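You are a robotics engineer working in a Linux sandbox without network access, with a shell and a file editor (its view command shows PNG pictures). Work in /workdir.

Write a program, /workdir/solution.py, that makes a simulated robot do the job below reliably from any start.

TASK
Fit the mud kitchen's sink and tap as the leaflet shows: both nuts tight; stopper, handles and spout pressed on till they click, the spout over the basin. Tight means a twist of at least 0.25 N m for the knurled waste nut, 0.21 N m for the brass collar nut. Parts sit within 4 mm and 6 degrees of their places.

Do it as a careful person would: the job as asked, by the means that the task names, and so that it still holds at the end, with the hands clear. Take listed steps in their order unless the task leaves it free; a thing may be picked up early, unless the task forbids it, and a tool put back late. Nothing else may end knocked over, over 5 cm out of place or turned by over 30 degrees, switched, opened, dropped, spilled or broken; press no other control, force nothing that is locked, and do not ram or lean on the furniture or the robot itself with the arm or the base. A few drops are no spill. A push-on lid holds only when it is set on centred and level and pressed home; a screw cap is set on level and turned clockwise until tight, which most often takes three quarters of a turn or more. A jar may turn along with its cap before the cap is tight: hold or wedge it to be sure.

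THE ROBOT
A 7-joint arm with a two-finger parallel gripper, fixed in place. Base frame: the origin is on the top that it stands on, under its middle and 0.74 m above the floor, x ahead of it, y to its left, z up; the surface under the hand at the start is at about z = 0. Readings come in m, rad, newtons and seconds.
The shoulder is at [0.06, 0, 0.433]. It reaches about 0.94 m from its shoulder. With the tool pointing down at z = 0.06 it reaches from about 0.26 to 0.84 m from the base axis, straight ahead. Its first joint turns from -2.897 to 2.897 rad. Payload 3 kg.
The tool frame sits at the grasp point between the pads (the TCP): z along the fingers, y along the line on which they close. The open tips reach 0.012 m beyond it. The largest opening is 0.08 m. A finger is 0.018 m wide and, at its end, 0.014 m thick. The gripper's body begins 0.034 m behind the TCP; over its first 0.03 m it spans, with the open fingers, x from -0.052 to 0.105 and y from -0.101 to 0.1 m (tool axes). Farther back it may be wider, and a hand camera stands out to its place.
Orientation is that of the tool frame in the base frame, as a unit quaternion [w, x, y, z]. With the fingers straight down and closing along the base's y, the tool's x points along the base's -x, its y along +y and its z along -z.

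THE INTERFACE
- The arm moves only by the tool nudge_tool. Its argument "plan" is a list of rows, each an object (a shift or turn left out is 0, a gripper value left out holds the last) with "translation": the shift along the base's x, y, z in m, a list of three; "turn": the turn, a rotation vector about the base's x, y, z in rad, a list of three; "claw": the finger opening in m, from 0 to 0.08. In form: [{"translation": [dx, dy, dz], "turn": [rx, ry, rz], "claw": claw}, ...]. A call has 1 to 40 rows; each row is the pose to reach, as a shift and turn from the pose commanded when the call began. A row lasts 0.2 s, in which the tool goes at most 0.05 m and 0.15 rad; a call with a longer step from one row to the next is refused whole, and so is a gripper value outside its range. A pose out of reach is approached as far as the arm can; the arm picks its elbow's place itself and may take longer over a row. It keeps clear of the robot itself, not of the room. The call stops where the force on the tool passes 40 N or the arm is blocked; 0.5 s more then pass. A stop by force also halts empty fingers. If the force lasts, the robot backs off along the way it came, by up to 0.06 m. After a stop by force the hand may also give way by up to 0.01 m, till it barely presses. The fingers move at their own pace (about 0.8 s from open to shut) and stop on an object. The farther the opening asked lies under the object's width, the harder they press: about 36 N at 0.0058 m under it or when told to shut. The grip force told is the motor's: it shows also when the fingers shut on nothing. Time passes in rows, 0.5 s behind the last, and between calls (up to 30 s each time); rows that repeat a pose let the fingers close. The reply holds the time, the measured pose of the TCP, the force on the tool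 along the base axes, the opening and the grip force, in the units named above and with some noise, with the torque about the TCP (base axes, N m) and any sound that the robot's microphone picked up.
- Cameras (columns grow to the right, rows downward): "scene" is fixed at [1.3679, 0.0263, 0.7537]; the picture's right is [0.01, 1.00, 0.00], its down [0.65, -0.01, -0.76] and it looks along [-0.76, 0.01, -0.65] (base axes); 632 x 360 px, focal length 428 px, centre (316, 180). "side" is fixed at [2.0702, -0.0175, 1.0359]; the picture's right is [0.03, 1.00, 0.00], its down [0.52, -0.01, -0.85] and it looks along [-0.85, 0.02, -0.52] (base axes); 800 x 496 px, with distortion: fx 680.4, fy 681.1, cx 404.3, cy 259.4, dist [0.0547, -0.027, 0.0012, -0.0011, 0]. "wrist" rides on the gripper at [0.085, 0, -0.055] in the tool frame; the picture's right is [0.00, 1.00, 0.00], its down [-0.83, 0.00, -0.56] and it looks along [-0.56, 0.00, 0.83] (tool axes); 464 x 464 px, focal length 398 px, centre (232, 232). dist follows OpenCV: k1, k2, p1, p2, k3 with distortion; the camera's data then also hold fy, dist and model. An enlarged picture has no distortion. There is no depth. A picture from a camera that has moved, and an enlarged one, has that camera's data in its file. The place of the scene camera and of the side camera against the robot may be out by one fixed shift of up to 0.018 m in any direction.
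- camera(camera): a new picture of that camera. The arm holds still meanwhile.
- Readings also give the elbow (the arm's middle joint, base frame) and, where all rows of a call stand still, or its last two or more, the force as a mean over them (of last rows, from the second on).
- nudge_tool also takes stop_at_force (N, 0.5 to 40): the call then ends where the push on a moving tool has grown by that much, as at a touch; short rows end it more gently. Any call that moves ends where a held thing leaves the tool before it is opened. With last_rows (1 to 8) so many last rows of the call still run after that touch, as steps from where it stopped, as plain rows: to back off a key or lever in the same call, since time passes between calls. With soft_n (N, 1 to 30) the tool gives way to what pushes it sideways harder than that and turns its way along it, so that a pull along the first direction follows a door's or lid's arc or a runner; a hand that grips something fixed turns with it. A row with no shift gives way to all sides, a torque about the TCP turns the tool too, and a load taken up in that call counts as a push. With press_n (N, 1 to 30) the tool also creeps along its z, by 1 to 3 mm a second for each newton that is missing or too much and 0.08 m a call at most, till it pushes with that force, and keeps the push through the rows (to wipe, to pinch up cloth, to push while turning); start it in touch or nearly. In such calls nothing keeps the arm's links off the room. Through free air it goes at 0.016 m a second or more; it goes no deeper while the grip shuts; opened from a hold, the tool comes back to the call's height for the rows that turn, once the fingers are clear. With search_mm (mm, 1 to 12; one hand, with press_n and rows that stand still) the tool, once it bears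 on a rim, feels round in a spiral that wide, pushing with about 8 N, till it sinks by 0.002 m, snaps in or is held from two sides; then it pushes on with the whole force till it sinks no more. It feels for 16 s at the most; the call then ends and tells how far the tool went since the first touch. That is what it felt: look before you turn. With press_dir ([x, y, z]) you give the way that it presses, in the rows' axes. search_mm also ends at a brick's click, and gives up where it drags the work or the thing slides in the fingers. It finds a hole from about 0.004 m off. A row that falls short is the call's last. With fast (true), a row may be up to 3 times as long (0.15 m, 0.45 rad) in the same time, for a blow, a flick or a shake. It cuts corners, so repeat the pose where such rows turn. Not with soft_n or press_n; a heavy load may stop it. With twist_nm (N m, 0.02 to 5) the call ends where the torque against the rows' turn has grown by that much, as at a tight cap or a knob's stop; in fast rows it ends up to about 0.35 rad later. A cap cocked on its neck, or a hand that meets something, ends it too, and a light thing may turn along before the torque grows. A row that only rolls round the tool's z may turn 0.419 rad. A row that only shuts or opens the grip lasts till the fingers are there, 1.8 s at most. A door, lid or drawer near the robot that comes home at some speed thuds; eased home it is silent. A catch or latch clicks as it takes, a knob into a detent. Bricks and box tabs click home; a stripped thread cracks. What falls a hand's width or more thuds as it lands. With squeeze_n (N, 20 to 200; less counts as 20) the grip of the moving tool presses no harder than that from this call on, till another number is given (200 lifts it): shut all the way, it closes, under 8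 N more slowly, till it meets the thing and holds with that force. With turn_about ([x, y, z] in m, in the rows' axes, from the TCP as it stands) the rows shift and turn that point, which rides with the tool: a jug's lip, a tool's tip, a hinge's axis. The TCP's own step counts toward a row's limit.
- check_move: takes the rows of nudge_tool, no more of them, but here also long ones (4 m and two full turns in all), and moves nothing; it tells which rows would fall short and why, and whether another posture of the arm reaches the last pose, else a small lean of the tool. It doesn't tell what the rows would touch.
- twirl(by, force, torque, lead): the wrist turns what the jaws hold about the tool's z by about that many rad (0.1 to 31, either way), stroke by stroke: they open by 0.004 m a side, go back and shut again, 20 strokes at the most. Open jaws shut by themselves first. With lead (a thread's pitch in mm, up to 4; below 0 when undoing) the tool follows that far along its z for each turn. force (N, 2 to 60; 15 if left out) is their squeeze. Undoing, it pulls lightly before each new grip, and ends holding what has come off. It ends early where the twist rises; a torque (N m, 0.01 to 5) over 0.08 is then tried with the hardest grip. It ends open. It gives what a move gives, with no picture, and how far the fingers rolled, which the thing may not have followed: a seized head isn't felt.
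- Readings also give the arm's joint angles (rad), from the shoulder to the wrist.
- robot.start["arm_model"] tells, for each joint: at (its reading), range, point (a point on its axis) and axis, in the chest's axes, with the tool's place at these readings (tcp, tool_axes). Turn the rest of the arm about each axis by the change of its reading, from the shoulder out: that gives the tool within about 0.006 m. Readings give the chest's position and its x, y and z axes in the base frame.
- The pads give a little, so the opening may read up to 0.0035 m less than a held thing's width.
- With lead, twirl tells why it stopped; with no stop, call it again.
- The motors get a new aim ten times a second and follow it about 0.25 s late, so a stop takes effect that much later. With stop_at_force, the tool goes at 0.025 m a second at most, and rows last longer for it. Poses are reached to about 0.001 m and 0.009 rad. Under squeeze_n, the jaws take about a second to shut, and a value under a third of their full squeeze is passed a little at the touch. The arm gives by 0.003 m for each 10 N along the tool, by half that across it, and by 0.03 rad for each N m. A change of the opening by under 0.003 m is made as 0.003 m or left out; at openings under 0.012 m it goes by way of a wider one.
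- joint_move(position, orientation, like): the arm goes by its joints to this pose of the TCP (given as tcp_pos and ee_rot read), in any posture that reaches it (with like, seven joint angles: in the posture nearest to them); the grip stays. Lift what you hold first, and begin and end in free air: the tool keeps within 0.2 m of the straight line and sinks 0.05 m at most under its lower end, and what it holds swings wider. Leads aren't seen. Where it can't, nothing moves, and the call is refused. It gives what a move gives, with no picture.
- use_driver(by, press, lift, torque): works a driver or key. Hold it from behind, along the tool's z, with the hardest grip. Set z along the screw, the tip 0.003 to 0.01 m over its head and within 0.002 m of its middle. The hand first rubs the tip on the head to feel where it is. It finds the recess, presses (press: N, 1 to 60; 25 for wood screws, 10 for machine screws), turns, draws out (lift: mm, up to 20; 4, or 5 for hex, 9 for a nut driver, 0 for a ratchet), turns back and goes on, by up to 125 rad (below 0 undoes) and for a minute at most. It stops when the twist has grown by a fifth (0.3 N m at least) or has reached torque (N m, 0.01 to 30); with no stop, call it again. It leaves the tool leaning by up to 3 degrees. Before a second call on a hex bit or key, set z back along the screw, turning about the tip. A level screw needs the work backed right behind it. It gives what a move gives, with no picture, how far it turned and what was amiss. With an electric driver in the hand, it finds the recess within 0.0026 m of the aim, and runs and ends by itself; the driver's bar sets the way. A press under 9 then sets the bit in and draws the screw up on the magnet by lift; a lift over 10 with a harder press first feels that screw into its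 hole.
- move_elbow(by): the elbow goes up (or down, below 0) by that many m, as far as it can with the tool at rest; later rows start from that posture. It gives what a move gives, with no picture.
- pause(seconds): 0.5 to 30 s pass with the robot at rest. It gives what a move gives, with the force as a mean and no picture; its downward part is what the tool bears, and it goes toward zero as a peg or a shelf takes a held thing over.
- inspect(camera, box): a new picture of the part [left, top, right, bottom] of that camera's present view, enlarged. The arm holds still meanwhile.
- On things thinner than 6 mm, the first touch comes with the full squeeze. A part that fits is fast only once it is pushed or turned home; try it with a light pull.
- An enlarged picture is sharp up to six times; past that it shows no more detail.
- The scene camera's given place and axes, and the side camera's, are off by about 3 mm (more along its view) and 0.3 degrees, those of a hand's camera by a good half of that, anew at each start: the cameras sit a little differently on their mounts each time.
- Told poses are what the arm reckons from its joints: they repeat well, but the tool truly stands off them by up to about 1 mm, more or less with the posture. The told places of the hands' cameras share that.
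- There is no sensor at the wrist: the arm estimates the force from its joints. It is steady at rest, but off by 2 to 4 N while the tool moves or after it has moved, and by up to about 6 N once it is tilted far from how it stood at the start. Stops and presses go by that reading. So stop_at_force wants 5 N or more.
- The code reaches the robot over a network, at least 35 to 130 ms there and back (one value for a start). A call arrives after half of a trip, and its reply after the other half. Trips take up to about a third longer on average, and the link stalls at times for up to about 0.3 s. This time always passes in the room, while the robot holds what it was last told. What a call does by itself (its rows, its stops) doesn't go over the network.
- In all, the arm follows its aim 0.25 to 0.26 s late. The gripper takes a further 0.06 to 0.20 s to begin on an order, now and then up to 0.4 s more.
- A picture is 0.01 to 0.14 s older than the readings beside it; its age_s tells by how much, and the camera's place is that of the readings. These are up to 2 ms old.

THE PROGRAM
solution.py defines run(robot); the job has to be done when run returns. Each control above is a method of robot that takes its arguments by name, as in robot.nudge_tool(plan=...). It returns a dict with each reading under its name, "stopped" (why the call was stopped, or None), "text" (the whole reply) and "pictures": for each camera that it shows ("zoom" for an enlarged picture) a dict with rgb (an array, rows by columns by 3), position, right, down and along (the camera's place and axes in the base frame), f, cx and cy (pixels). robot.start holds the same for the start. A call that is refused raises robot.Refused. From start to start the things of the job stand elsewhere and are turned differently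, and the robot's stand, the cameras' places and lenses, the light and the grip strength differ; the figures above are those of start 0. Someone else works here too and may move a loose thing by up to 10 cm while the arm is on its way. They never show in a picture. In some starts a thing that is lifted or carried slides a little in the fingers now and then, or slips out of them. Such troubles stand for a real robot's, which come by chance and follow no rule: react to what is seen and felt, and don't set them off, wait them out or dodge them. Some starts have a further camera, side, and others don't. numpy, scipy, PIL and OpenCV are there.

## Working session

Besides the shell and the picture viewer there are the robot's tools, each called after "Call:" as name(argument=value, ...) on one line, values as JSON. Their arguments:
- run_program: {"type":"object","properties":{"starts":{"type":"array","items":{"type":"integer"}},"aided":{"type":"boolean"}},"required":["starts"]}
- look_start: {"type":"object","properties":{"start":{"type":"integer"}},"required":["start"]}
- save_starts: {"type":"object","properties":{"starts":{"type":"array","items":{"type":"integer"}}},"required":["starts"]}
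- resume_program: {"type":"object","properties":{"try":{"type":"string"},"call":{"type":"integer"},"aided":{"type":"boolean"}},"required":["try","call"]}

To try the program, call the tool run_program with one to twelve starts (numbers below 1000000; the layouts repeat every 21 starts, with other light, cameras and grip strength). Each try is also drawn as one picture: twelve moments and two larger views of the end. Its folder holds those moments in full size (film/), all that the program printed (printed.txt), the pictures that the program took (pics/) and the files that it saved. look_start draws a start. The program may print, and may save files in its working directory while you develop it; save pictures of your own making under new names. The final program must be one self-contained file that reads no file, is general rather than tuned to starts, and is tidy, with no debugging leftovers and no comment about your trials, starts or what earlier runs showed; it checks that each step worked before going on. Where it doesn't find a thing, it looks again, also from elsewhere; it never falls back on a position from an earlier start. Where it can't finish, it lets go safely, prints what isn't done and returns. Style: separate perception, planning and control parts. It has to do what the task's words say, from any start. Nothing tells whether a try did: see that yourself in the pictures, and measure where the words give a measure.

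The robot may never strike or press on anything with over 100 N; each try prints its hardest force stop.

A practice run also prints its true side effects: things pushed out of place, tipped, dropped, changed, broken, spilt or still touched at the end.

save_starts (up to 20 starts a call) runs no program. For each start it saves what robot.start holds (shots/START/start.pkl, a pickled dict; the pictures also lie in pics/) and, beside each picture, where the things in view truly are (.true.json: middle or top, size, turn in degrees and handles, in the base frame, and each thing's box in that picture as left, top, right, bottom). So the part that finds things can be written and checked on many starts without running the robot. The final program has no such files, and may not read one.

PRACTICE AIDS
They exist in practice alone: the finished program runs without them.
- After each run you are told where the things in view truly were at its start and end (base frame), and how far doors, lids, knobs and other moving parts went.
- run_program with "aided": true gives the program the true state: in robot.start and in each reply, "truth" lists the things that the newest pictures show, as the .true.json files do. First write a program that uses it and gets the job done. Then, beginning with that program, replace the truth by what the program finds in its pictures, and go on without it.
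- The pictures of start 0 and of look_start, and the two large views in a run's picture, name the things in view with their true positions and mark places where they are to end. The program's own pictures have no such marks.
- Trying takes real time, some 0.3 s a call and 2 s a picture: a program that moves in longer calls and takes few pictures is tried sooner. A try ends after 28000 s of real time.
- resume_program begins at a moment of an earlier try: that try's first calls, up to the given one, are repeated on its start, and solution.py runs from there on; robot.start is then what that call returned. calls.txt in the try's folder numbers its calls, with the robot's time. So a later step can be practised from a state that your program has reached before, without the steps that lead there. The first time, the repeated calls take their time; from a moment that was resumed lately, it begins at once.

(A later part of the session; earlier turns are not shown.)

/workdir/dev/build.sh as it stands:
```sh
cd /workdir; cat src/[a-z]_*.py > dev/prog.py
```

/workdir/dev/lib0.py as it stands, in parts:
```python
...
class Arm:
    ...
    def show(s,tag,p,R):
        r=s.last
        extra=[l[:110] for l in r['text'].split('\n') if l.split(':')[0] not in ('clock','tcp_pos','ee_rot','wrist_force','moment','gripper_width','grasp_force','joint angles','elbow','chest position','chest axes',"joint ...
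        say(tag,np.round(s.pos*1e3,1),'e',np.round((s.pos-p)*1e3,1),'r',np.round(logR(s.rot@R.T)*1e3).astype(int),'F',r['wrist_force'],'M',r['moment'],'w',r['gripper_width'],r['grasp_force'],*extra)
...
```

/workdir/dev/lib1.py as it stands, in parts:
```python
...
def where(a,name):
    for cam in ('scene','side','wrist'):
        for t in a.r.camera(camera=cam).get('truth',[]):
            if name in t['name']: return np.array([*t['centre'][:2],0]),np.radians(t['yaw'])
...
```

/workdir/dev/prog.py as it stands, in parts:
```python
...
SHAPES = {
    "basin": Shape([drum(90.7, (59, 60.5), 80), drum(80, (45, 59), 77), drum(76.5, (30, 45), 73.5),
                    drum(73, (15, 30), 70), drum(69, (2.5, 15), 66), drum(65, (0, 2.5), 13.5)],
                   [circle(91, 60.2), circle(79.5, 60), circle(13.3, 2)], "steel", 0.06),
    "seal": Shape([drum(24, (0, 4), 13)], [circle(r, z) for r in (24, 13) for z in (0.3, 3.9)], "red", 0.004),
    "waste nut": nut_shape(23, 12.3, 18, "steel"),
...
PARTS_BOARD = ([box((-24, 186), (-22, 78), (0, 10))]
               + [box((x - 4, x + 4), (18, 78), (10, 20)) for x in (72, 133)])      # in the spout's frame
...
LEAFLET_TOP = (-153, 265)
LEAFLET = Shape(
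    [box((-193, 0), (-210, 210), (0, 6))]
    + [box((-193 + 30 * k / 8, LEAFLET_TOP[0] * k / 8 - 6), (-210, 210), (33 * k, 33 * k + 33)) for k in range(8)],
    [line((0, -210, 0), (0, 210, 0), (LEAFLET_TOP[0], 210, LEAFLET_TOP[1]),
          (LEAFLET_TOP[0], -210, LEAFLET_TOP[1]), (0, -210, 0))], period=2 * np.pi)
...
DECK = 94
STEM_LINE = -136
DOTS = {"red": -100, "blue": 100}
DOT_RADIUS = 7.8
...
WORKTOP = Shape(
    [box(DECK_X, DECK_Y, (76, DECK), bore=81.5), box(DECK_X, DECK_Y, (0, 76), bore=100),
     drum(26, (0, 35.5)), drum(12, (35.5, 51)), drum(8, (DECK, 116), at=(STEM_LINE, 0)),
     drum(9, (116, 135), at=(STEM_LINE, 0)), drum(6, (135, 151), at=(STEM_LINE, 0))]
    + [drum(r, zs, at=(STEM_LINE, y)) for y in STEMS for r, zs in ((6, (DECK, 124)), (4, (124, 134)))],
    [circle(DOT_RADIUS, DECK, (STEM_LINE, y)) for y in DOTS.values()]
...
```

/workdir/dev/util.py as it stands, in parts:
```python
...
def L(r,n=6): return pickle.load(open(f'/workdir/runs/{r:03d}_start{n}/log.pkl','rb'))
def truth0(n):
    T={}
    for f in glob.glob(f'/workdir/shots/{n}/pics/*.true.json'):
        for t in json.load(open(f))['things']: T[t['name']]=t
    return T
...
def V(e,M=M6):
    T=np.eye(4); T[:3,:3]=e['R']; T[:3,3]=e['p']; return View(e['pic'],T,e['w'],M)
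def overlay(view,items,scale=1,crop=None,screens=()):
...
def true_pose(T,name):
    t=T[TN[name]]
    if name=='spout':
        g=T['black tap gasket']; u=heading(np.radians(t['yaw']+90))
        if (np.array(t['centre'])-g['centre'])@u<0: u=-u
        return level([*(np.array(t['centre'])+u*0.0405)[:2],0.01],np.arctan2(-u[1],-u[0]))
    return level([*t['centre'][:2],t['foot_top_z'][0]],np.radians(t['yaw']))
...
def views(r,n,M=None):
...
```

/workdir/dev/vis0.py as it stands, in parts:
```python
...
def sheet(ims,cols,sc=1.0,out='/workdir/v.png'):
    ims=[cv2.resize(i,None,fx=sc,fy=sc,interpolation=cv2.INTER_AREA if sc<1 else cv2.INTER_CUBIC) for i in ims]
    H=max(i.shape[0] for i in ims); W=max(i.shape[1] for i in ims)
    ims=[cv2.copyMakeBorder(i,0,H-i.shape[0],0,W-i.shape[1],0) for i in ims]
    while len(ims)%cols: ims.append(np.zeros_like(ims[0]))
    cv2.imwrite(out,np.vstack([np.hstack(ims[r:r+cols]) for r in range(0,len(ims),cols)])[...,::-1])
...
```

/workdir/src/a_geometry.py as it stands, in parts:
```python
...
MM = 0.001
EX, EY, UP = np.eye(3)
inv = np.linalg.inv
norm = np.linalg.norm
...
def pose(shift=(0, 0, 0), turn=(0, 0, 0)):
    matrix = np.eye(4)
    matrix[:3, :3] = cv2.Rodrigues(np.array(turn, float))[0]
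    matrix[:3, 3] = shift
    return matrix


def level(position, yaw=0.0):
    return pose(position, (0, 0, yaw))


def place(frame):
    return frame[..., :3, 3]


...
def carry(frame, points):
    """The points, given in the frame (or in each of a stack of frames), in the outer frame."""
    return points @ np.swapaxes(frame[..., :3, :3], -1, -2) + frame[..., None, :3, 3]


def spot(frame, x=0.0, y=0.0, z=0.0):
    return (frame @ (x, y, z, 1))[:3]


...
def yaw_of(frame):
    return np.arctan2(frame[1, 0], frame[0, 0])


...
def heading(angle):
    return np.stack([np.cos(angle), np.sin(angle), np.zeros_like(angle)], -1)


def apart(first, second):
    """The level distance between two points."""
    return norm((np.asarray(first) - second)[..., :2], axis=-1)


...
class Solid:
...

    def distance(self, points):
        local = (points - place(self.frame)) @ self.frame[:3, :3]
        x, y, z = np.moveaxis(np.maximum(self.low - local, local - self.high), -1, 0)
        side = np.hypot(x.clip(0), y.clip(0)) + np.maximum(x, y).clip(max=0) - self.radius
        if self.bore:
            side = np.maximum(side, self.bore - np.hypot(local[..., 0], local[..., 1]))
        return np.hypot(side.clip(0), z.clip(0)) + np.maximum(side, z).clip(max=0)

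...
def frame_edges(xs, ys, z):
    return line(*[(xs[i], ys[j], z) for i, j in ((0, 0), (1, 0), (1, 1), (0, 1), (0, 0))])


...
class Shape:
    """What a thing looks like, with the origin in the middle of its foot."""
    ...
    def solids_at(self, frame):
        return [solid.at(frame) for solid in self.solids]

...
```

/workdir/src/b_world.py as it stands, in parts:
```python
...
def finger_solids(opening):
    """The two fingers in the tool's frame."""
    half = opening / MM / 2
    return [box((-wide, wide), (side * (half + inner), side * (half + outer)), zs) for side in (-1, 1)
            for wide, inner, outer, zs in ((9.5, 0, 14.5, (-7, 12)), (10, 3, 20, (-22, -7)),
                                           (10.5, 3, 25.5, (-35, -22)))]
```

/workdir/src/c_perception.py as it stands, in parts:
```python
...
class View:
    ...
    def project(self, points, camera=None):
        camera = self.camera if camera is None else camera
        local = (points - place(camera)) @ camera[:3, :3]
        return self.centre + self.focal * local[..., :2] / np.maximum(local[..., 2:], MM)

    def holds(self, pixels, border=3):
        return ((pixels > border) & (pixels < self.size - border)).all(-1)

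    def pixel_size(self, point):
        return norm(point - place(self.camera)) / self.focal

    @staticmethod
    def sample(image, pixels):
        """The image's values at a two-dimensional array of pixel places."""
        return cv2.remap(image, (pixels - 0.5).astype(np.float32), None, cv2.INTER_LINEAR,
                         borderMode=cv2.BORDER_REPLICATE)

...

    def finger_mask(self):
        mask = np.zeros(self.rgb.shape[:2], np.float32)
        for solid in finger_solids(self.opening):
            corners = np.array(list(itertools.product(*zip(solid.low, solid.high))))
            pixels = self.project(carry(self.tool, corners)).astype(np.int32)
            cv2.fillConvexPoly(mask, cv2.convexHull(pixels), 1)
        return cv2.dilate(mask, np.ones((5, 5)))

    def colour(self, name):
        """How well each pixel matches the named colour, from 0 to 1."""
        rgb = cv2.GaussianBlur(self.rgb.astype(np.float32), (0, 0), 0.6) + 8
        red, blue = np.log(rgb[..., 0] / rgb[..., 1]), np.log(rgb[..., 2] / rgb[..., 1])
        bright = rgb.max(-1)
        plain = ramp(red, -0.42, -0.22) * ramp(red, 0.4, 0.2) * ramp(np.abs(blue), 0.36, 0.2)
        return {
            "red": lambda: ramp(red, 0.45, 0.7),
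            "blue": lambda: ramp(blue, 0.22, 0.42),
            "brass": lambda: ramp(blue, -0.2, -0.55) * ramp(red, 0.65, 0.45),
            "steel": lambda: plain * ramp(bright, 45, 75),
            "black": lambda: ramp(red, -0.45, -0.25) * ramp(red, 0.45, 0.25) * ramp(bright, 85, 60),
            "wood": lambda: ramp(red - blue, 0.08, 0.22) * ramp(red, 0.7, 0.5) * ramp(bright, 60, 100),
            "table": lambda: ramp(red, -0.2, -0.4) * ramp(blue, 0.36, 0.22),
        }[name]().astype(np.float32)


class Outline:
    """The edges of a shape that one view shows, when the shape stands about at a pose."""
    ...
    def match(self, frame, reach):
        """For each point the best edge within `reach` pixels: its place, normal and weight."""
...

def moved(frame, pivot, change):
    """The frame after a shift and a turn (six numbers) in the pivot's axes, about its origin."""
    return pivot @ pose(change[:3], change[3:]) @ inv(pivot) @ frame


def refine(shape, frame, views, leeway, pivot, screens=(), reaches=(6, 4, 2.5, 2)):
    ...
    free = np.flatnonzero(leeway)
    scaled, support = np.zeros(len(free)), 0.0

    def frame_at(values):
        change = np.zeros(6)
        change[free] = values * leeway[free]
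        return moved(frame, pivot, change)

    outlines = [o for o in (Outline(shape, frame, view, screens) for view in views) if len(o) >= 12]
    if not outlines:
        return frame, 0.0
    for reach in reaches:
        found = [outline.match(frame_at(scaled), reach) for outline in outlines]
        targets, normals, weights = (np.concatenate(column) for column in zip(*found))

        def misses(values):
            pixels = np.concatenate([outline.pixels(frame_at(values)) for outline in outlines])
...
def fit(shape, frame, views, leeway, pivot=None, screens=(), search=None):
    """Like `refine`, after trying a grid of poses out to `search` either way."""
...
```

```bash
cd /workdir; for f in n6 n7 n8 n11; do echo "# $f"; cat dev/$f.py; done; cat dev/e1.py; cat dev/vis0.py | head -40; cat dev/last.sh
```

```text
# n6
from util import *
T=truth0(6); ims=[]
for name,sel in (('seal',[(12,1),(12,2),(12,3)]),('waste nut',[(13,4),(13,5),(13,6)]),('gasket',[(17,10),(17,11),(17,12)]),('bridge',[(24,0),(24,1),(24,2)]),('collar nut',[(24,7),(24,8),(24,9)]),('red handle',[(25,0),(25,1),(25,2)]),('blue handle',[(25,7),(25,8),(25,9)]),('stopper',[(17,1),(17,2),(17,3)])):
    sh=SHAPES[name]; T0=true_pose(T,name)
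    if name=='stopper': T0=level([*L(17)[2]['p'][:2],0])
    for r,i in sel:
        e=L(r)[i]; v=V(e)
        F,s=fit(sh,T0,[v],[.004,.004,.003,0,0,0.02 if sh.period else 0])
        d=place(F)-place(T0)
        print(name,r,i,'tcp z %.1f'%(e['p'][2]*1e3),'dist %.0f'%(norm(spot(F,z=sh.top)-place(v.camera))*1e3),'world',d*1e3,'tool',d@v.tool[:3,:3]*1e3,'s %.2f'%s)
        small=name not in('gasket','bridge','basin','spout')
        if (r,i)==sel[1]: ims.append(overlay(v,[(sh,F)],1,(v.project(spot(F,z=sh.top)),100) if small else None))
sheet(ims,4,1)
# n7
from util import *
G0=dict(line=-134.7,dot=99.1,dr=7.85,cut=81.3,dz=50.7,ddr=8.66,fz=35.5,fr=25.5,sp=57.5,sz=133,sr=3.3,cz=150,cr=5,back=-172,front=104,side=158,sl=-134.7)
names=list(G0)
def circ(r,z,at,n):
    a=np.linspace(0,2*np.pi,n,endpoint=False); return np.c_[(r*heading(a)+(*at,z))*MM,heading(a+np.pi/2),0*a]
def edges(g):
    return [circ(g['dr'],93.5,(g['line'],s*g['dot']),32) for s in(-1,1)]+[circ(g['cut'],93.5,(0,0),100),circ(g['ddr'],g['dz'],(0,0),32),circ(g['fr'],g['fz'],(0,0),40),
      circ(g['cr'],g['cz'],(g['sl'],0),16)]+[circ(g['sr'],g['sz'],(g['sl'],s*g['sp']),12) for s in(-1,1)]+[line((g['sl'],s*g['sp'],98),(g['sl'],s*g['sp'],120),tube=6) for s in (-1,1)]+[frame_edges((g['back'],g['front']),(-g['side'],g['side']),93.5)]
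for n,W in ((0,level((0.5533,0.059,0),np.pi/4)),(6,level((0.4324,-0.3503,0),0))):
    Vs=views(29,n); M=told_mount(calls(29,n)['start'])
    W,s=fit(WORKTOP,W,Vs[:1],[.01,.01,0,0,0,.03])
    x=np.r_[np.zeros(12),list(G0.values())]
    def un(x): return M@pose(x[:3]*MM,x[3:6]*MM),W@pose(x[6:9]*MM,x[9:12]*MM),dict(zip(names,x[12:]))
    for reach in (10,6,4,3,2,2):
        Mx,Wx,g=un(x); obs=[]
        rows=np.vstack(edges(g)); 
        for v in Vs:
            v.camera=v.tool@Mx
            side=rows[:,6:]*unit(np.cross(rows[:,3:6],rows[:,:3]-place(inv(Wx)@v.camera))); both=rows[:,6]>0
            idx=np.r_[np.arange(len(rows)),np.flatnonzero(both)]; off=np.vstack([side,-side[both]])
            sol=[box((-170,102),(-156,156),(75,93.3),bore=84).at(Wx),drum(11.5,(35.5,50)).at(Wx)]+[drum(r,z,at=(g['sl'],y)).at(Wx) for r,z,y in ((9,(93.5,134),0),(5.5,(93,148),0),(5.5,(93.5,123),g['sp']),(5.5,(93.5,123),-g['sp']))]
            seen=v.sees(carry(Wx,rows[idx,:3]+off),sol)
            o=Outline.__new__(Outline); o.view=v; o.points=(rows[idx,:3]+off)[seen]; o.ways=rows[idx,3:6][seen]
            obs.append((v,idx[seen],off[seen],*o.match(Wx,reach)))
        def res(x):
            Mx,Wx,g=un(x); P=np.vstack(edges(g))[:,:3]
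            return np.concatenate([((v.project(carry(Wx,P[i]+off),v.tool@Mx)-t)*nn).sum(1)*w for v,i,off,t,nn,w in obs])
        r=least_squares(res,x,loss='cauchy',f_scale=reach/4); x=r.x
    print(n,'mount',x[:6],'W',x[6:12],place(un(x)[1])*1e3,'med %.2f'%np.median(np.abs(r.fun)))
    print({k:round(float(v),2) for k,v in un(x)[2].items()})
    np.save(f'mount{n}.npy',un(x)[0]); np.save(f'W{n}.npy',un(x)[1])
    k=0; out=[]
    for v,i,*_ in obs: out.append(np.median(np.abs(r.fun[k:k+len(i)]))); k+=len(i)
    print(np.array(out))
# n8
from util import *
import prog
def circ(r,z,at=(0,0),n=60):
    a=np.linspace(0,2*np.pi,n,endpoint=False); return np.c_[(r*heading(a)+(*at,z))*MM,heading(a+np.pi/2),0*a]
def ln(a,b,tube=0,n=12):
    a=np.array(a,float); d=np.array(b)-a; return np.array([[*(a+d*(i+.5)/n)*MM,*unit(d),tube*MM] for i in range(n)])
def pfit(Vs,T,build,g0,solids,free6,reaches=(14,8,5,4,3,3),fixed={}):
    names=list(g0); nv=len(Vs); x=np.r_[np.zeros(6),list(g0.values()),np.zeros(2*nv)]; ng=len(names)
    def un(x): return T@pose(x[:3]*MM*free6[:3],x[3:6]*0.01*free6[3:]),dict(zip(names,x[6:6+ng])),x[6+ng:].reshape(-1,2)
    def pts(g,F,v):
        rows=np.vstack(build(g)); side=rows[:,6:]*unit(np.cross(rows[:,3:6],rows[:,:3]-place(inv(F)@v.camera))); both=rows[:,6]>0
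        return np.vstack([rows[:,:3]+side,(rows[:,:3]-side)[both]]),np.vstack([rows[:,3:6],rows[both,3:6]])
    for reach in reaches:
        F,g,off=un(x); obs=[]
        for v,o2 in zip(Vs,off):
            P,Wy=pts(g,F,v); seen=v.sees(carry(F,P),[s.at(F) for s in solids(g)])
            o=Outline.__new__(Outline); o.view=v; o.points=P[seen]; o.ways=Wy[seen]
            obs.append((v,seen,*o.match(shifted(F,v.camera[:3,:2]@o2*MM),reach)))
        def res(x):
            F,g,off=un(x)
            return np.concatenate([((v.project(carry(shifted(F,v.camera[:3,:2]@o2*MM),pts(g,F,v)[0][seen]))-t)*nn).sum(1)*w for (v,seen,t,nn,w),o2 in zip(obs,off)]+[np.repeat(off.ravel(),4)*2,x[:6]*1e-3,(x[6:6+ng]-list(g0.values()))*0.3])
        r=least_squares(res,x,loss='cauchy',f_scale=reach/3); x=r.x
    F,g,off=un(x); print('  pos',place(F)*1e3,x[3:6],'off',off.ravel(),'med %.2f'%np.median(np.abs(r.fun))); print('  ',{k:round(float(v),2) for k,v in g.items()})
    return [overlay(v,[(Shape(solids(g),build(g)),shifted(F,v.camera[:3,:2]@o2*MM))]) for v,o2 in zip(Vs,off)],F
if __name__=='__main__':
    V=views(30,0,np.load('mount0.npy')); T=truth0(0); ims=[]
    XY=np.array([1,1,0,0,0,0.])
    def ring(g): return [circ(g['r1'],g['h']),circ(g['r2'],g['z2']),circ(g['i1'],g['h']),circ(g['i2'],g['z3']),circ(g['r3'],g['z0'])]
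    def rs(g): return [drum(g['r2']-.3,(g['z0'],g['z2']),g['i2']+.2),drum(g['r1']-.2,(0.5,g['h']-.1),g['i1']+.2)]
    print('collar'); ims+=pfit([V[4],V[5],V[7]],shifted(true_pose(T,'collar nut'),(0,0,0)),ring,dict(h=13,r1=14.6,r2=15.5,z2=12,i1=10.1,i2=9.1,z3=12,r3=15.5,z0=1),rs,XY)[0][:2]
    print('nut'); ims+=pfit(V[20:24],true_pose(T,'waste nut'),ring,dict(h=18,r1=21.7,r2=22.5,z2=17,i1=13.3,i2=12.3,z3=17,r3=22.5,z0=1),rs,XY)[0][:2]
    print('seal'); ims+=pfit([V[16],V[18],V[19]],true_pose(T,'seal'),lambda g:[circ(g['r'],g['h']),circ(g['r'],g['z0']),circ(g['i'],g['h']),circ(g['i'],g['z0'])],dict(r=24,h=4,z0=0,i=13.3),lambda g:[drum(g['r'],(g['z0'],g['h']),g['i'])],XY)[0][1:2]
    print('stopper'); ims+=pfit(V[24:28],true_pose(T,'stopper'),lambda g:[circ(g['r1'],g['z1']),circ(g['r2'],g['z2']),circ(g['k'],g['kz']),circ(g['t'],g['tz']),ln((0,0,14),(0,0,25),g['k2'])],dict(r1=17,z1=8,r2=16.5,z2=11,k=7.5,kz=26.5,t=5.5,tz=29,k2=7.5),lambda g:[drum(g['r2']-.2,(g['z1'],g['z2'])),drum(g['k']-.3,(11,g['kz']))],XY)[0][1:3]
    print('basin'); ims+=pfit(V[28:32],true_pose(T,'basin'),lambda g:[circ(g['r'],g['h']),circ(g['i'],g['iz']),circ(g['o'],g['oz'])],dict(r=90.5,h=61,i=78,iz=61,o=13.15,oz=1),lambda g:[drum(88,(57,59),81)],XY,(6,4,3,2,2))[0][1:2]
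    sheet(ims,4,1)
# n11
from n8 import *
ims=[]
for n in (0,8,6,3):
    t=truth0(n).get('leaflet')
    if n==0: t=dict(centre=[.343,-.255],yaw=146)
    if not t: print(n,'none'); continue
    F=level([*t['centre'][:2],0],np.radians(t['yaw']-90))
    if n==8 : print(t); 
    F=F@pose((0.0965,0,0))
    Vs=[V(e,M0) for e in L(27,n)]
    Vs=[v for v in Vs if v.holds(v.project(carry(F,np.vstack(LEAFLET.edges)[:,:3]))).mean()>0.25]
    def lb(g): return [ln((0,-g['w'],g['z0']),(0,g['w'],g['z0']),n=40),ln((g['x'],-g['w'],g['z']),(g['x'],g['w'],g['z']),n=40)]+[ln((0,s*g['w'],g['z0']),(g['x'],s*g['w'],g['z']),n=30) for s in (-1,1)]
    r=pfit(Vs,F,lb,dict(w=210,z0=2,x=-153,z=265),lambda g:[],np.zeros(6),(16,10,6,4,3)); ims+=r[0][:2]
sheet(ims,4,0.8)
def ikf(k,p,R,q,fix):
    q=np.array(q,float); idx=[i for i in range(7) if i!=fix]
    for it in range(100):
        pp,RR,J=k.fk(q); e=np.r_[p-pp,logR(R@RR.T)]
        if np.abs(e).max()<1e-4: return q
        d=np.linalg.solve(J[:,idx].T@J[:,idx]+1e-4*np.eye(6),J[:,idx].T@e); q[idx]+=d*min(1,0.3/np.abs(d).max())
    say('no ik'); return q
def run(robot):
    a=mk(robot,6); k=a.kin
    def st(t): say(t,'t',a.last['clock'],np.round(a.pos,3),np.round(a.last['joint angles'],2),a.last['stopped'],[l for l in a.last['text'].split('\n') if 'reach' in l or 'short' in l])
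    ris=np.array([0.258,0.05,0]); u=unit(np.radians(82)); yaw=np.radians(82-180); R=down(yaw); az=k.az(ris); sh=k.sh*[1,1,0]
    a.go([*a.p[:2],0.42],verbose=False)
    a.jm(sh+unit(az)*0.38+Z*0.30,R); st('std')
    p=sh+unit(az)*0.27+Z*0.19
    q=ikf(k,p,R,[az,0.3,0,2.7,2.5,0.0,-0.4],4); say(np.round(q,2))
    a.call('joint_move',position=p.tolist(),orientation=R_quat(R),like=q.tolist()); a.sync(); st('flip'); watch(a,p,0.35)
    for P in (ris+Z*0.19,ris+Z*0.15,ris+Z*0.14,ris+Z*0.19,sh+unit(az)*0.27+Z*0.19,sh+unit(az)*0.32+Z*0.2,sh+unit(az)*0.38+Z*0.25,sh+unit(az)*0.42+Z*0.3,sh+unit(az)*0.32+Z*0.2,ris+Z*0.19):
        a.go(P,R,step=0.02,verbose=False); st('go')
    watch(a,p,0.35)
from lib0 import *
from scipy.optimize import least_squares
from scipy.ndimage import gaussian_filter1d
def corrected(e,c):
    """picture e with camera correction c (shift, turn in the camera's own axes)"""
    p=e['pic']; A=np.c_[p['right'],p['down'],p['along']]; u,_,vt=np.linalg.svd(A); A=u@vt
    B=A@rv(c[3:6]); return dict(p,position=p['position']+A@c[:3],right=B[:,0],down=B[:,1],along=B[:,2])
def circle(c,r,n=72):
    a=np.linspace(0,2*np.pi,n,endpoint=False); d=np.c_[np.cos(a),np.sin(a),0*a]
    return np.asarray(c)+r*d,np.c_[-np.sin(a),np.cos(a),0*a]
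def edges(pic,P,T,reach,feat=None):
    uv=project(pic,P); t=project(pic,P+1e-4*T)-uv; t/=np.linalg.norm(t,axis=1)[:,None]; n=np.c_[-t[:,1],t[:,0]]
    s=np.arange(-reach-3,reach+3.01,0.5); Q=(uv[:,None]+s[None,:,None]*n[:,None]-0.5).astype(np.float32)
    im=pic['rgb'].astype(np.float32)
    if feat: im=feat(im).astype(np.float32)
    pr=cv2.remap(im,Q[...,0],Q[...,1],cv2.INTER_LINEAR,borderMode=cv2.BORDER_REPLICATE)
    g=gaussian_filter1d(pr,2,axis=1,order=1); g=np.linalg.norm(g,axis=2) if g.ndim==3 else np.abs(g)
    g[:,:5]=0; g[:,-5:]=0
    k=g.argmax(1); i=np.arange(len(k)); a,b,c=g[i,k-1],g[i,k],g[i,np.minimum(k+1,len(s)-1)]
    off=s[k]+0.25*(a-c)/np.minimum(a-2*b+c,-1e-6)
    ok=(uv>3).all(1)&(uv<461).all(1)&(b>1)
    return uv+off[:,None]*n,n,ok
def fitcircle(pics,x0,reaches=(25,10,4,3),feat=None,fix=None):
    x=np.array(x0,float)
    for re in reaches:
        obs=[edges(p,*circle(x[:3],x[3]),re,feat) for p in pics]
        def res(y): return np.concatenate([(((project(p,circle(y[:3],y[3])[0])-o[0])*o[1]).sum(1))[o[2]] for p,o in zip(pics,obs)]+([[(y[i]-x0[i])*1e7 for i in fix]] if fix else []))
        r=least_squares(res,x,loss='cauchy',f_scale=re/4,x_scale=1e-3); x=r.x
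    return x,np.median(np.abs(r.fun))
def draw(pic,curves,col=(0,255,0),im=None):
    im=pic['rgb'].copy() if im is None else im
    for P in curves:
        uv=project(pic,P)-0.5
        cv2.polylines(im,[np.round(uv*16).astype(np.int32)],True,col,1,cv2.LINE_AA,4)
    return im
def sheet(ims,cols,sc=1.0,out='/workdir/v.png'):
    ims=[cv2.resize(i,None,fx=sc,fy=sc,interpolation=cv2.INTER_AREA if sc<1 else cv2.INTER_CUBIC) for i in ims]
    H=max(i.shape[0] for i in ims); W=max(i.shape[1] for i in ims)
    ims=[cv2.copyMakeBorder(i,0,H-i.shape[0],0,W-i.shape[1],0) for i in ims]
    while len(ims)%cols: ims.append(np.zeros_like(ims[0]))
cd /workdir; d=$(ls -d runs/* | tail -1); cut -c1-230 $d/say.txt
```

View /workdir/start0/pics/000_scene.png

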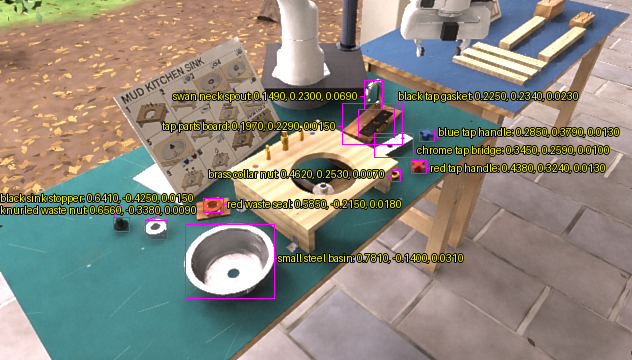

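View /workdir/start0/pics/000_side.png

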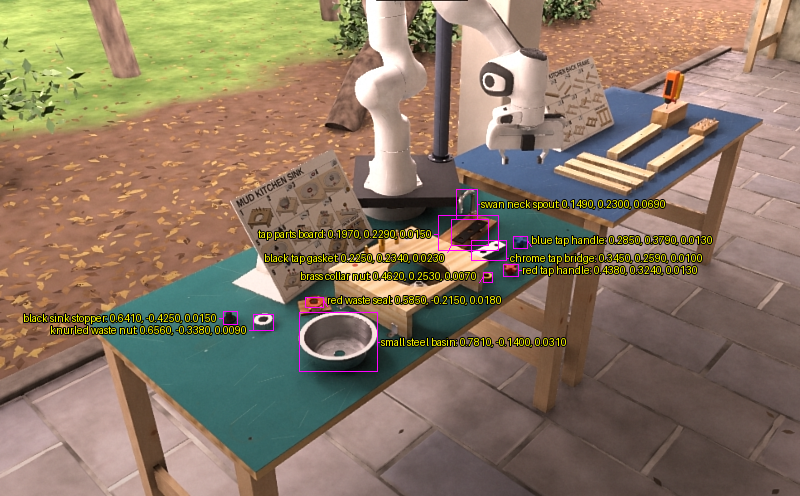

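```bash
cd /workdir; sh dev/build.sh; cat > dev/p1.py <<'E'
from util import *
ims=[]
for n in (0,1,4):
    l=L(27,n); print(n,len(l))
    for e in l:
        v=V(e,M0); print('  ',place(v.camera),v.camera[:3,2])
    ims+=[V(e,M0).rgb for e in l[:6]]
sheet(ims,6,0.55)
E
cd dev; python p1.py; python - <<'E'
import json,glob
for f in sorted(glob.glob('/workdir/shots/1/pics/*.true.json'))[:1]:
    for t in json.load(open(f))['things']: print(t)
E
```

```text
0 6
   [ 0.23 -0.47  0.6 ] [ 0.04 -0.09 -1.  ]
   [ 0.47 -0.29  0.6 ] [ 0.08 -0.06 -1.  ]
   [ 0.56 -0.    0.6 ] [ 0.1   0.   -0.99]
   [0.47 0.29 0.6 ] [ 0.08  0.05 -1.  ]
   [0.23 0.47 0.6 ] [ 0.03  0.09 -1.  ]
   [-0.07  0.48  0.6 ] [-0.02  0.09 -1.  ]
1 6
   [ 0.23 -0.47  0.6 ] [ 0.04 -0.09 -1.  ]
   [ 0.47 -0.29  0.6 ] [ 0.08 -0.06 -1.  ]
   [0.56 0.   0.6 ] [ 0.09  0.   -1.  ]
   [0.47 0.29 0.6 ] [ 0.08  0.06 -1.  ]
   [0.23 0.47 0.6 ] [ 0.03  0.09 -1.  ]
   [-0.07  0.48  0.6 ] [-0.02  0.1  -1.  ]
4 6
   [ 0.23 -0.47  0.6 ] [ 0.04 -0.09 -1.  ]
   [ 0.47 -0.29  0.6 ] [ 0.08 -0.06 -1.  ]
   [0.56 0.   0.6 ] [ 0.1 -0.  -1. ]
   [0.47 0.29 0.6 ] [ 0.08  0.06 -1.  ]
   [0.23 0.47 0.6 ] [ 0.03  0.09 -1.  ]
   [-0.07  0.48  0.6 ] [-0.03  0.09 -1.  ]
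{'name': 'small steel basin', 'centre': [0.472, -0.658, 0.031], 'size': [0.182, 0.182, 0.061], 'yaw': 96.0, 'tilt': 0, 'foot_top_z': [0.0, 0.061], 'box': [217, 230, 286, 290]}
{'name': 'red waste seal', 'centre': [0.276, -0.578, 0.018], 'size': [0.048, 0.048, 0.004], 'yaw': 87.0, 'tilt': 0, 'foot_top_z': [0.016, 0.02], 'box': [215, 206, 231, 219]}
{'name': 'black tap gasket', 'centre': [0.291, -0.041, 0.023], 'size': [0.16, 0.038, 0.005], 'yaw': 70.0, 'tilt': 0, 'foot_top_z': [0.02, 0.025], 'box': [315, 109, 359, 131]}
{'name': 'chrome tap bridge', 'centre': [0.432, -0.095, 0.01], 'size': [0.16, 0.038, 0.02], 'yaw': 93.0, 'tilt': 0, 'foot_top_z': [0.0, 0.02], 'box': [351, 131, 378, 156]}
{'name': 'knurled waste nut', 'centre': [0.304, -0.688, 0.009], 'size': [0.046, 0.046, 0.018], 'yaw': 89.0, 'tilt': 0, 'foot_top_z': [0.0, 0.018], 'box': [194, 235, 211, 252]}
{'name': 'black sink stopper', 'centre': [0.179, -0.765, 0.015], 'size': [0.034, 0.034, 0.029], 'yaw': 66.0, 'tilt': 0, 'foot_top_z': [0.0, 0.029], 'box': [147, 232, 159, 244]}
{'name': 'brass collar nut', 'centre': [0.564, -0.124, 0.007], 'size': [0.032, 0.032, 0.013], 'yaw': 97.0, 'tilt': 0, 'foot_top_z': [0.0, 0.013], 'box': [384, 167, 394, 177]}
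{'name': 'red tap handle', 'centre': [0.507, -0.076, 0.013], 'size': [0.044, 0.044, 0.026], 'yaw': 86.0, 'tilt': 0, 'foot_top_z': [0.0, 0.026], 'box': [377, 148, 389, 160]}
{'name': 'blue tap handle', 'centre': [0.469, 0.054, 0.013], 'size': [0.044, 0.044, 0.026], 'yaw': 124.0, 'tilt': 0, 'foot_top_z': [0.0, 0.026], 'box': [388, 122, 401, 134]}
{'name': 'swan neck spout', 'centre': [0.266, 0.031, 0.069], 'size': [0.024, 0.107, 0.116], 'yaw': -20.0, 'tilt': 2, 'foot_top_z': [0.01, 0.128], 'box': [331, 82, 357, 107]}
{'name': 'leaflet', 'centre': [0.081, -0.482, 0.133], 'size': [0.42, 0.193, 0.265], 'yaw': 100.0, 'tilt': 0, 'foot_top_z': [0.0, 0.265], 'box': [121, 62, 263, 225]}
{'name': 'ribbed seal rest', 'centre': [0.276, -0.578, 0.008], 'size': [0.08, 0.06, 0.016], 'yaw': 87.0, 'tilt': 0, 'foot_top_z': [0.0, 0.016], 'box': [207, 202, 241, 230]}
{'name': 'tap parts board', 'centre': [0.278, -0.015, 0.015], 'size': [0.21, 0.1, 0.03], 'yaw': 70.0, 'tilt': 0, 'foot_top_z': [0.0, 0.031], 'box': [306, 102, 370, 136]}
```

View /workdir/v.png

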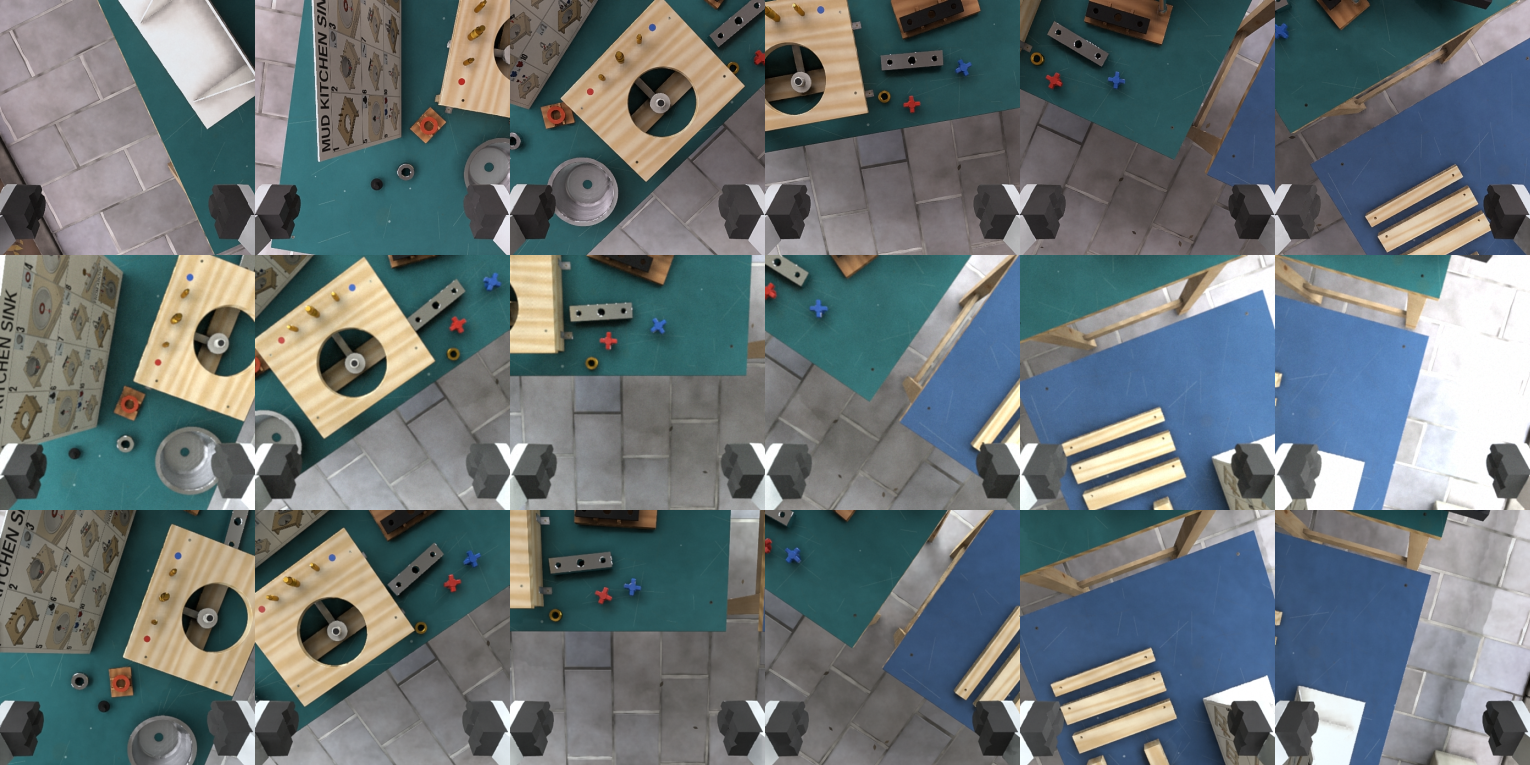

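```bash
cd /workdir; cat > src/d_finders.py <<'E'


def find_worktop(view):
    """The worktop's pose from its red and blue dots, or None."""
    def dots(colour):
        _, _, stats, middles = cv2.connectedComponentsWithStats((view.colour(colour) > 0.4).astype(np.uint8))
        points = view.on_level(middles + 0.5, DECK * MM)
        radii = np.sqrt(stats[:, cv2.CC_STAT_AREA] / np.pi) * view.pixel_size(points)
        return points[np.abs(radii / MM - DOT_RADIUS) < 3.5]

    results = []
    for red, blue in itertools.product(dots("red"), dots("blue")):
        if abs(apart(red, blue) / MM - (DOTS["blue"] - DOTS["red"])) < 10:
            yaw = np.arctan2(red[0] - blue[0], blue[1] - red[1])
            frame = level((red + blue) / 2, yaw) @ pose((-STEM_LINE * MM, 0, -DECK * MM))
            results.append(fit(WORKTOP, frame, [view], (0.006, 0.006, 0, 0, 0, 0.03)))
    frame, support = max(results, key=lambda result: result[1], default=(None, 0))
    return frame if support > 0.4 else None


def calibrate(views, worktop, mount):
    """The worktop's pose and the camera's true mount, from views of the worktop all round."""
    leeway = np.array([0.01, 0.01, 0.001, 0.002, 0.002, 0.03] + [0.004] * 3 + [0.006] * 3)

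    def poses(values):
        change = values * leeway
        return worktop @ pose(change[:3], change[3:6]), mount @ pose(change[6:9], change[9:])

    def misses(values):
        frame, camera = poses(values)
        return np.concatenate([((o.view.project(carry(frame, o.points), o.view.tool @ camera) - targets)
                                * normals).sum(1) * weights for o, (targets, normals, weights) in found] + [values])

    values = np.zeros(12)
    for reach in (10, 6, 4, 3, 2, 2):
        frame, camera = poses(values)
        for view in views:
            view.camera = view.tool @ camera
        found = [(o, o.match(frame, reach)) for o in outlines_of(WORKTOP, frame, views)]
        values = least_squares(misses, values, loss="cauchy", f_scale=reach / 4).x
    return poses(values)


def find_leaflet(views, worktop):
    """The leaflet stands behind the worktop; it is told by the table's colour round its face."""
    def face(across, up):
        return np.array([(LEAFLET_TOP[0] * u, y, LEAFLET_TOP[1] * u) for y in across for u in up]) * MM

    width, height = np.linspace(-195, 195, 9), np.linspace(0.05, 0.95, 6)
    inner = np.vstack([face(width, (0.05, 0.5, 0.95)), face((-195, 195), height)])
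    outer = np.vstack([face(width, (0,)) + 0.015 * EX, face((-225, 225), height)])
    frames = np.array([worktop @ level((x, y, 0), yaw) for x in np.arange(-0.42, -0.15, 0.01)
                       for y in np.arange(-0.22, 0.221, 0.01) for yaw in np.arange(-0.6, 0.61, 0.05)])
    merit = 0
    for view in views:
        table = view.colour("table") - 0.5
        table[view.covered(finger_solids(view.opening), view.tool) | view.covered(WORKTOP.solids, worktop)] = 0
        table = cv2.copyMakeBorder(table[1:-1, 1:-1], 1, 1, 1, 1, cv2.BORDER_CONSTANT, value=0)
        merit += (view.sample(table, view.project(carry(frames, outer))).mean(1)
                  - view.sample(table, view.project(carry(frames, inner))).mean(1))
    screens = WORKTOP.solids_at(worktop)
    return fit(LEAFLET, frames[np.argmax(merit)], views, (0.012, 0.015, 0, 0, 0, 0.05), screens=screens)


CELL = 2 * MM


def stencils(shape):
    """For each way that the shape may be turned: its area seen from above, and a band round it."""
    skin = shape.skin(CELL)
    reach = apart(skin, 0).max()
    middle = int(reach / CELL) + 8
    for yaw in np.arange(0, shape.period or 1e-3, 0.012 / reach):
        area = np.zeros((2 * middle + 1,) * 2, np.float32)
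        area[tuple(np.round(carry(level((0, 0, 0), yaw), skin)[:, :2] / CELL).astype(int).T + middle)] = 1
        area = cv2.morphologyEx(area, cv2.MORPH_CLOSE, np.ones((2, 2)), anchor=(0, 0))
        band = cv2.dilate(area, np.ones((11, 11))) - cv2.dilate(area, np.ones((3, 3)))
        yield yaw, area / area.sum(), band / band.sum()


def colour_matches(shape, view, height, count=3):
    """The best places (match, pose) for the shape, standing at that height, going by its colour."""
    middle = view.on_level(view.centre, height + shape.top)
    steps = np.arange(-0.8, 0.8, CELL / norm(middle - place(view.camera))) * norm(middle - place(view.camera))
    cells = middle + steps[:, None, None] * EX + steps[None, :, None] * EY
    pixels = view.project(cells)
    shown = view.holds(pixels) & (view.sample(view.finger_mask(), pixels) < 0.5)
    colour = view.sample(view.colour(shape.colour), pixels) * shown
    doubt = np.where(shown, colour, 0.5).astype(np.float32)
    yaws, matches = [], []
    for yaw, area, band in stencils(shape):
        yaws.append(yaw)
        matches.append(cv2.filter2D(colour, -1, area) * (1 - cv2.filter2D(doubt, -1, band)) ** 2)
    best, which = np.max(matches, 0), np.argmax(matches, 0)
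    results = []
    for _ in range(count):
        cell = np.unravel_index(best.argmax(), best.shape)
        results.append((best[cell], level(cells[cell] - shape.top * UP, yaws[which[cell]])))
        best[apart(cells, cells[cell]) < 0.03] = 0
    return results
E
python - <<'E'
import re
s=open('/workdir/src/c_perception.py').read()
s=s.replace('''    def pixel_size(self, point):
        return norm(point - place(self.camera)) / self.focal
''','''    def on_level(self, pixels, height):
        """The points at that height which the pixels show."""
        rays = np.insert((pixels - self.centre) / self.focal, 2, 1, axis=-1) @ self.camera[:3, :3].T
        return place(self.camera) + rays * (height - self.camera[2, 3]) / np.minimum(rays[..., 2:], -0.1)

    def pixel_size(self, points):
        return norm(points - place(self.camera), axis=-1) / self.focal
''')
old=s[s.index('    def finger_mask(self):'):s.index('    def colour(self, name):')]
s=s.replace(old,'''    def covered(self, solids, frame):
        """The pixels that the solids of a thing at that pose cover."""
        mask = np.zeros(self.rgb.shape[:2], np.uint8)
        for solid in solids:
            pixels = self.project(carry(frame, solid.corners())).clip(-9000, 9000)
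            cv2.fillConvexPoly(mask, cv2.convexHull(pixels.astype(np.int32)), 1)
        return cv2.dilate(mask, np.ones((5, 5))) > 0

    def finger_mask(self):
        return self.covered(finger_solids(self.opening), self.tool).astype(np.float32)

''')
s=s.replace('''def moved(frame, pivot, change):''','''def outlines_of(shape, frame, views, screens=()):
    return [outline for view in views if len(outline := Outline(shape, frame, view, screens)) >= 12]


def moved(frame, pivot, change):''')
s=s.replace('''[o for o in (Outline(shape, frame, view, screens) for view in views) if len(o) >= 12]''','outlines_of(shape, frame, views, screens)')
open('/workdir/src/c_perception.py','w').write(s)
s=open('/workdir/src/a_geometry.py').read()
s=s.replace('''    def distance(self, points):
        local''','''    def corners(self):
        rim = self.radius * heading(np.arange(12) * np.pi / 6)
        corners = np.array(list(itertools.product(*zip(self.low, self.high))))
        return carry(self.frame, (corners[:, None] + rim).reshape(-1, 3))

    def distance(self, points):
        local''')
open('/workdir/src/a_geometry.py','w').write(s)
E
sh dev/build.sh; cat > dev/p2.py <<'E'
from util import *
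import time
for n in range(10):
    Vs=[V(e,M0) for e in L(27,n)][:5]; T=truth0(n)
    Ws=[find_worktop(v) for v in Vs]
    print(n,[None if W is None else (np.round(place(W)[:2]*1e3).tolist(),round(np.degrees(yaw_of(W)),1)) for W in Ws])
    W=[W for W in Ws if W is not None][0]
    t=time.time(); F,s=find_leaflet(Vs,W); l=T.get('leaflet')
    print('  leaflet',spot(F,-0.0965)*1e3,'%.0f'%(np.degrees(yaw_of(F))+90),'%.2f'%s,l and (l['centre'],l['yaw']),'%.1fs'%(time.time()-t))
E
cd dev; python p2.py
```

```text
0 [None, None, ([554.0, 59.0], np.float64(45.0)), None, None]
  leaflet [ 341.89 -254.93   -0.  ] 146 0.98 None 1.2s
1 [([435.0, -348.0], np.float64(0.2)), ([434.0, -348.0], np.float64(0.1)), None, None, None]
  leaflet [  82.4  -482.23   -0.  ] 100 0.79 ([0.081, -0.482, 0.133], 100.0) 1.1s
2 [([429.0, -351.0], np.float64(-0.2)), ([430.0, -353.0], np.float64(-0.2)), None, None, None]
  leaflet [  71.91 -449.79   -0.  ] 99 0.82 None 1.0s
3 [None, ([624.0, -9.0], np.float64(45.2)), ([623.0, -10.0], np.float64(45.0)), None, None]
  leaflet [ 329.11 -246.1    -0.  ] 151 0.89 None 1.1s
4 [([429.0, -405.0], np.float64(0.0)), ([432.0, -406.0], np.float64(-0.0)), None, None, None]
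  leaflet [  68.98 -396.37   -0.  ] 91 0.96 ([0.074, -0.39, 0.133], 91.0) 1.2s
5 [None, None, ([553.0, 61.0], np.float64(45.1)), None, None]
  leaflet [ 304.24 -239.7    -0.  ] 144 0.91 None 1.2s
6 [([431.0, -354.0], np.float64(-0.0)), ([435.0, -353.0], np.float64(-0.0)), None, None, None]
  leaflet [  64.9  -421.16   -0.  ] 100 0.96 ([0.065, -0.417, 0.133], 100.0) 1.0s
7 [None, None, ([554.0, 60.0], np.float64(45.0)), None, None]
  leaflet [ 331.17 -235.81   -0.  ] 120 0.96 None 1.1s
8 [None, None, None, ([451.0, 436.0], np.float64(90.1)), None]
  leaflet [453.34  84.36   0.  ] 193 0.89 ([0.451, 0.082, 0.133], -167.0) 1.1s
9 [([436.0, -348.0], np.float64(0.2)), ([434.0, -347.0], np.float64(0.2)), None, None, None]
  leaflet [  59.74 -385.     -0.  ] 78 0.88 ([0.06, -0.384, 0.133], 77.0) 1.0s
```

```bash
cd /workdir; cat > dev/p3.py <<'E'
from util import *
V0=views(30,0,np.load('mount0.npy')); T=truth0(0)
F=true_pose(T,'spout'); print(F, T['tap parts board'],T['black tap gasket'],T['swan neck spout'],T['ribbed seal rest'] if 'ribbed seal rest' in T else '')
B=Shape(PARTS_BOARD,[frame_edges((-24,186),(-22,78),10)]+[frame_edges((x-4,x+4),(18,78),20) for x in (72,133)])
F0=level([*place(F)[:2],0],yaw_of(F))
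ims=[overlay(v,[(B,F0),(SHAPES['spout'],F)]) for v in V0[12:16]]
for n in (6,):
    T=truth0(n); F=true_pose(T,'spout'); F0=level([*place(F)[:2],0],yaw_of(F))
    for e in L(17)[9:13]: ims.append(overlay(V(e),[(B,F0),(SHAPES['spout'],F)]))
sheet(ims,4,0.85)
for n in range(20):
    T=truth0(n)
    if 'tap parts board' not in T: continue
    F=true_pose(T,'spout'); F0=level([*place(F)[:2],0],yaw_of(F))
    print(n,carry(inv(F0),np.array([T['tap parts board']['centre'],T['black tap gasket']['centre']])).ravel()*1e3,T['swan neck spout']['tilt'],T['swan neck spout']['yaw']-T['black tap gasket']['yaw'],T['tap parts board']['yaw']-T['black tap gasket']['yaw'])
E
cd dev; python p3.py
```

```text
[[ 0.81  0.59  0.    0.12]
 [-0.59  0.81  0.    0.25]
 [ 0.    0.    1.    0.01]
 [ 0.    0.    0.    1.  ]] {'name': 'tap parts board', 'centre': [0.197, 0.229, 0.015], 'size': [0.21, 0.1, 0.03], 'yaw': 144.0, 'tilt': 0, 'foot_top_z': [0.0, 0.031], 'box': [342, 103, 402, 144]} {'name': 'black tap gasket', 'centre': [0.225, 0.234, 0.023], 'size': [0.16, 0.038, 0.005], 'yaw': 144.0, 'tilt': 0, 'foot_top_z': [0.02, 0.025], 'box': [358, 109, 394, 137]} {'name': 'swan neck spout', 'centre': [0.149, 0.23, 0.069], 'size': [0.024, 0.107, 0.116], 'yaw': 54.0, 'tilt': 2, 'foot_top_z': [0.01, 0.128], 'box': [364, 80, 382, 109]} 
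0 [79.92 27.4  15.   99.63 47.91 23.  ] 2 -90.0 0.0
1 [79.62 27.01 15.   99.61 48.12 23.  ] 2 -90.0 0.0
3 [79.2  28.56 15.   99.49 49.49 23.  ] 2 -90.0 0.0
5 [78.97 27.67 15.   98.81 48.91 23.  ] 2 -90.0 0.0
7 [78.9  28.25 15.   99.05 49.11 23.  ] 2 -90.0 0.0
11 [79.52 28.66 15.   99.25 48.98 23.  ] 2 270.0 0.0
13 [ 80.02  27.77  15.   100.29  48.8   23.  ] 2 -90.0 0.0
15 [ 79.92  27.4   15.   100.44  48.5   23.  ] 2 -89.0 0.0
18 [79.57 28.52 15.   99.31 48.61 23.  ] 2 -90.0 0.0
19 [80.06 28.56 15.   99.99 49.42 23.  ] 2 -90.0 0.0
```

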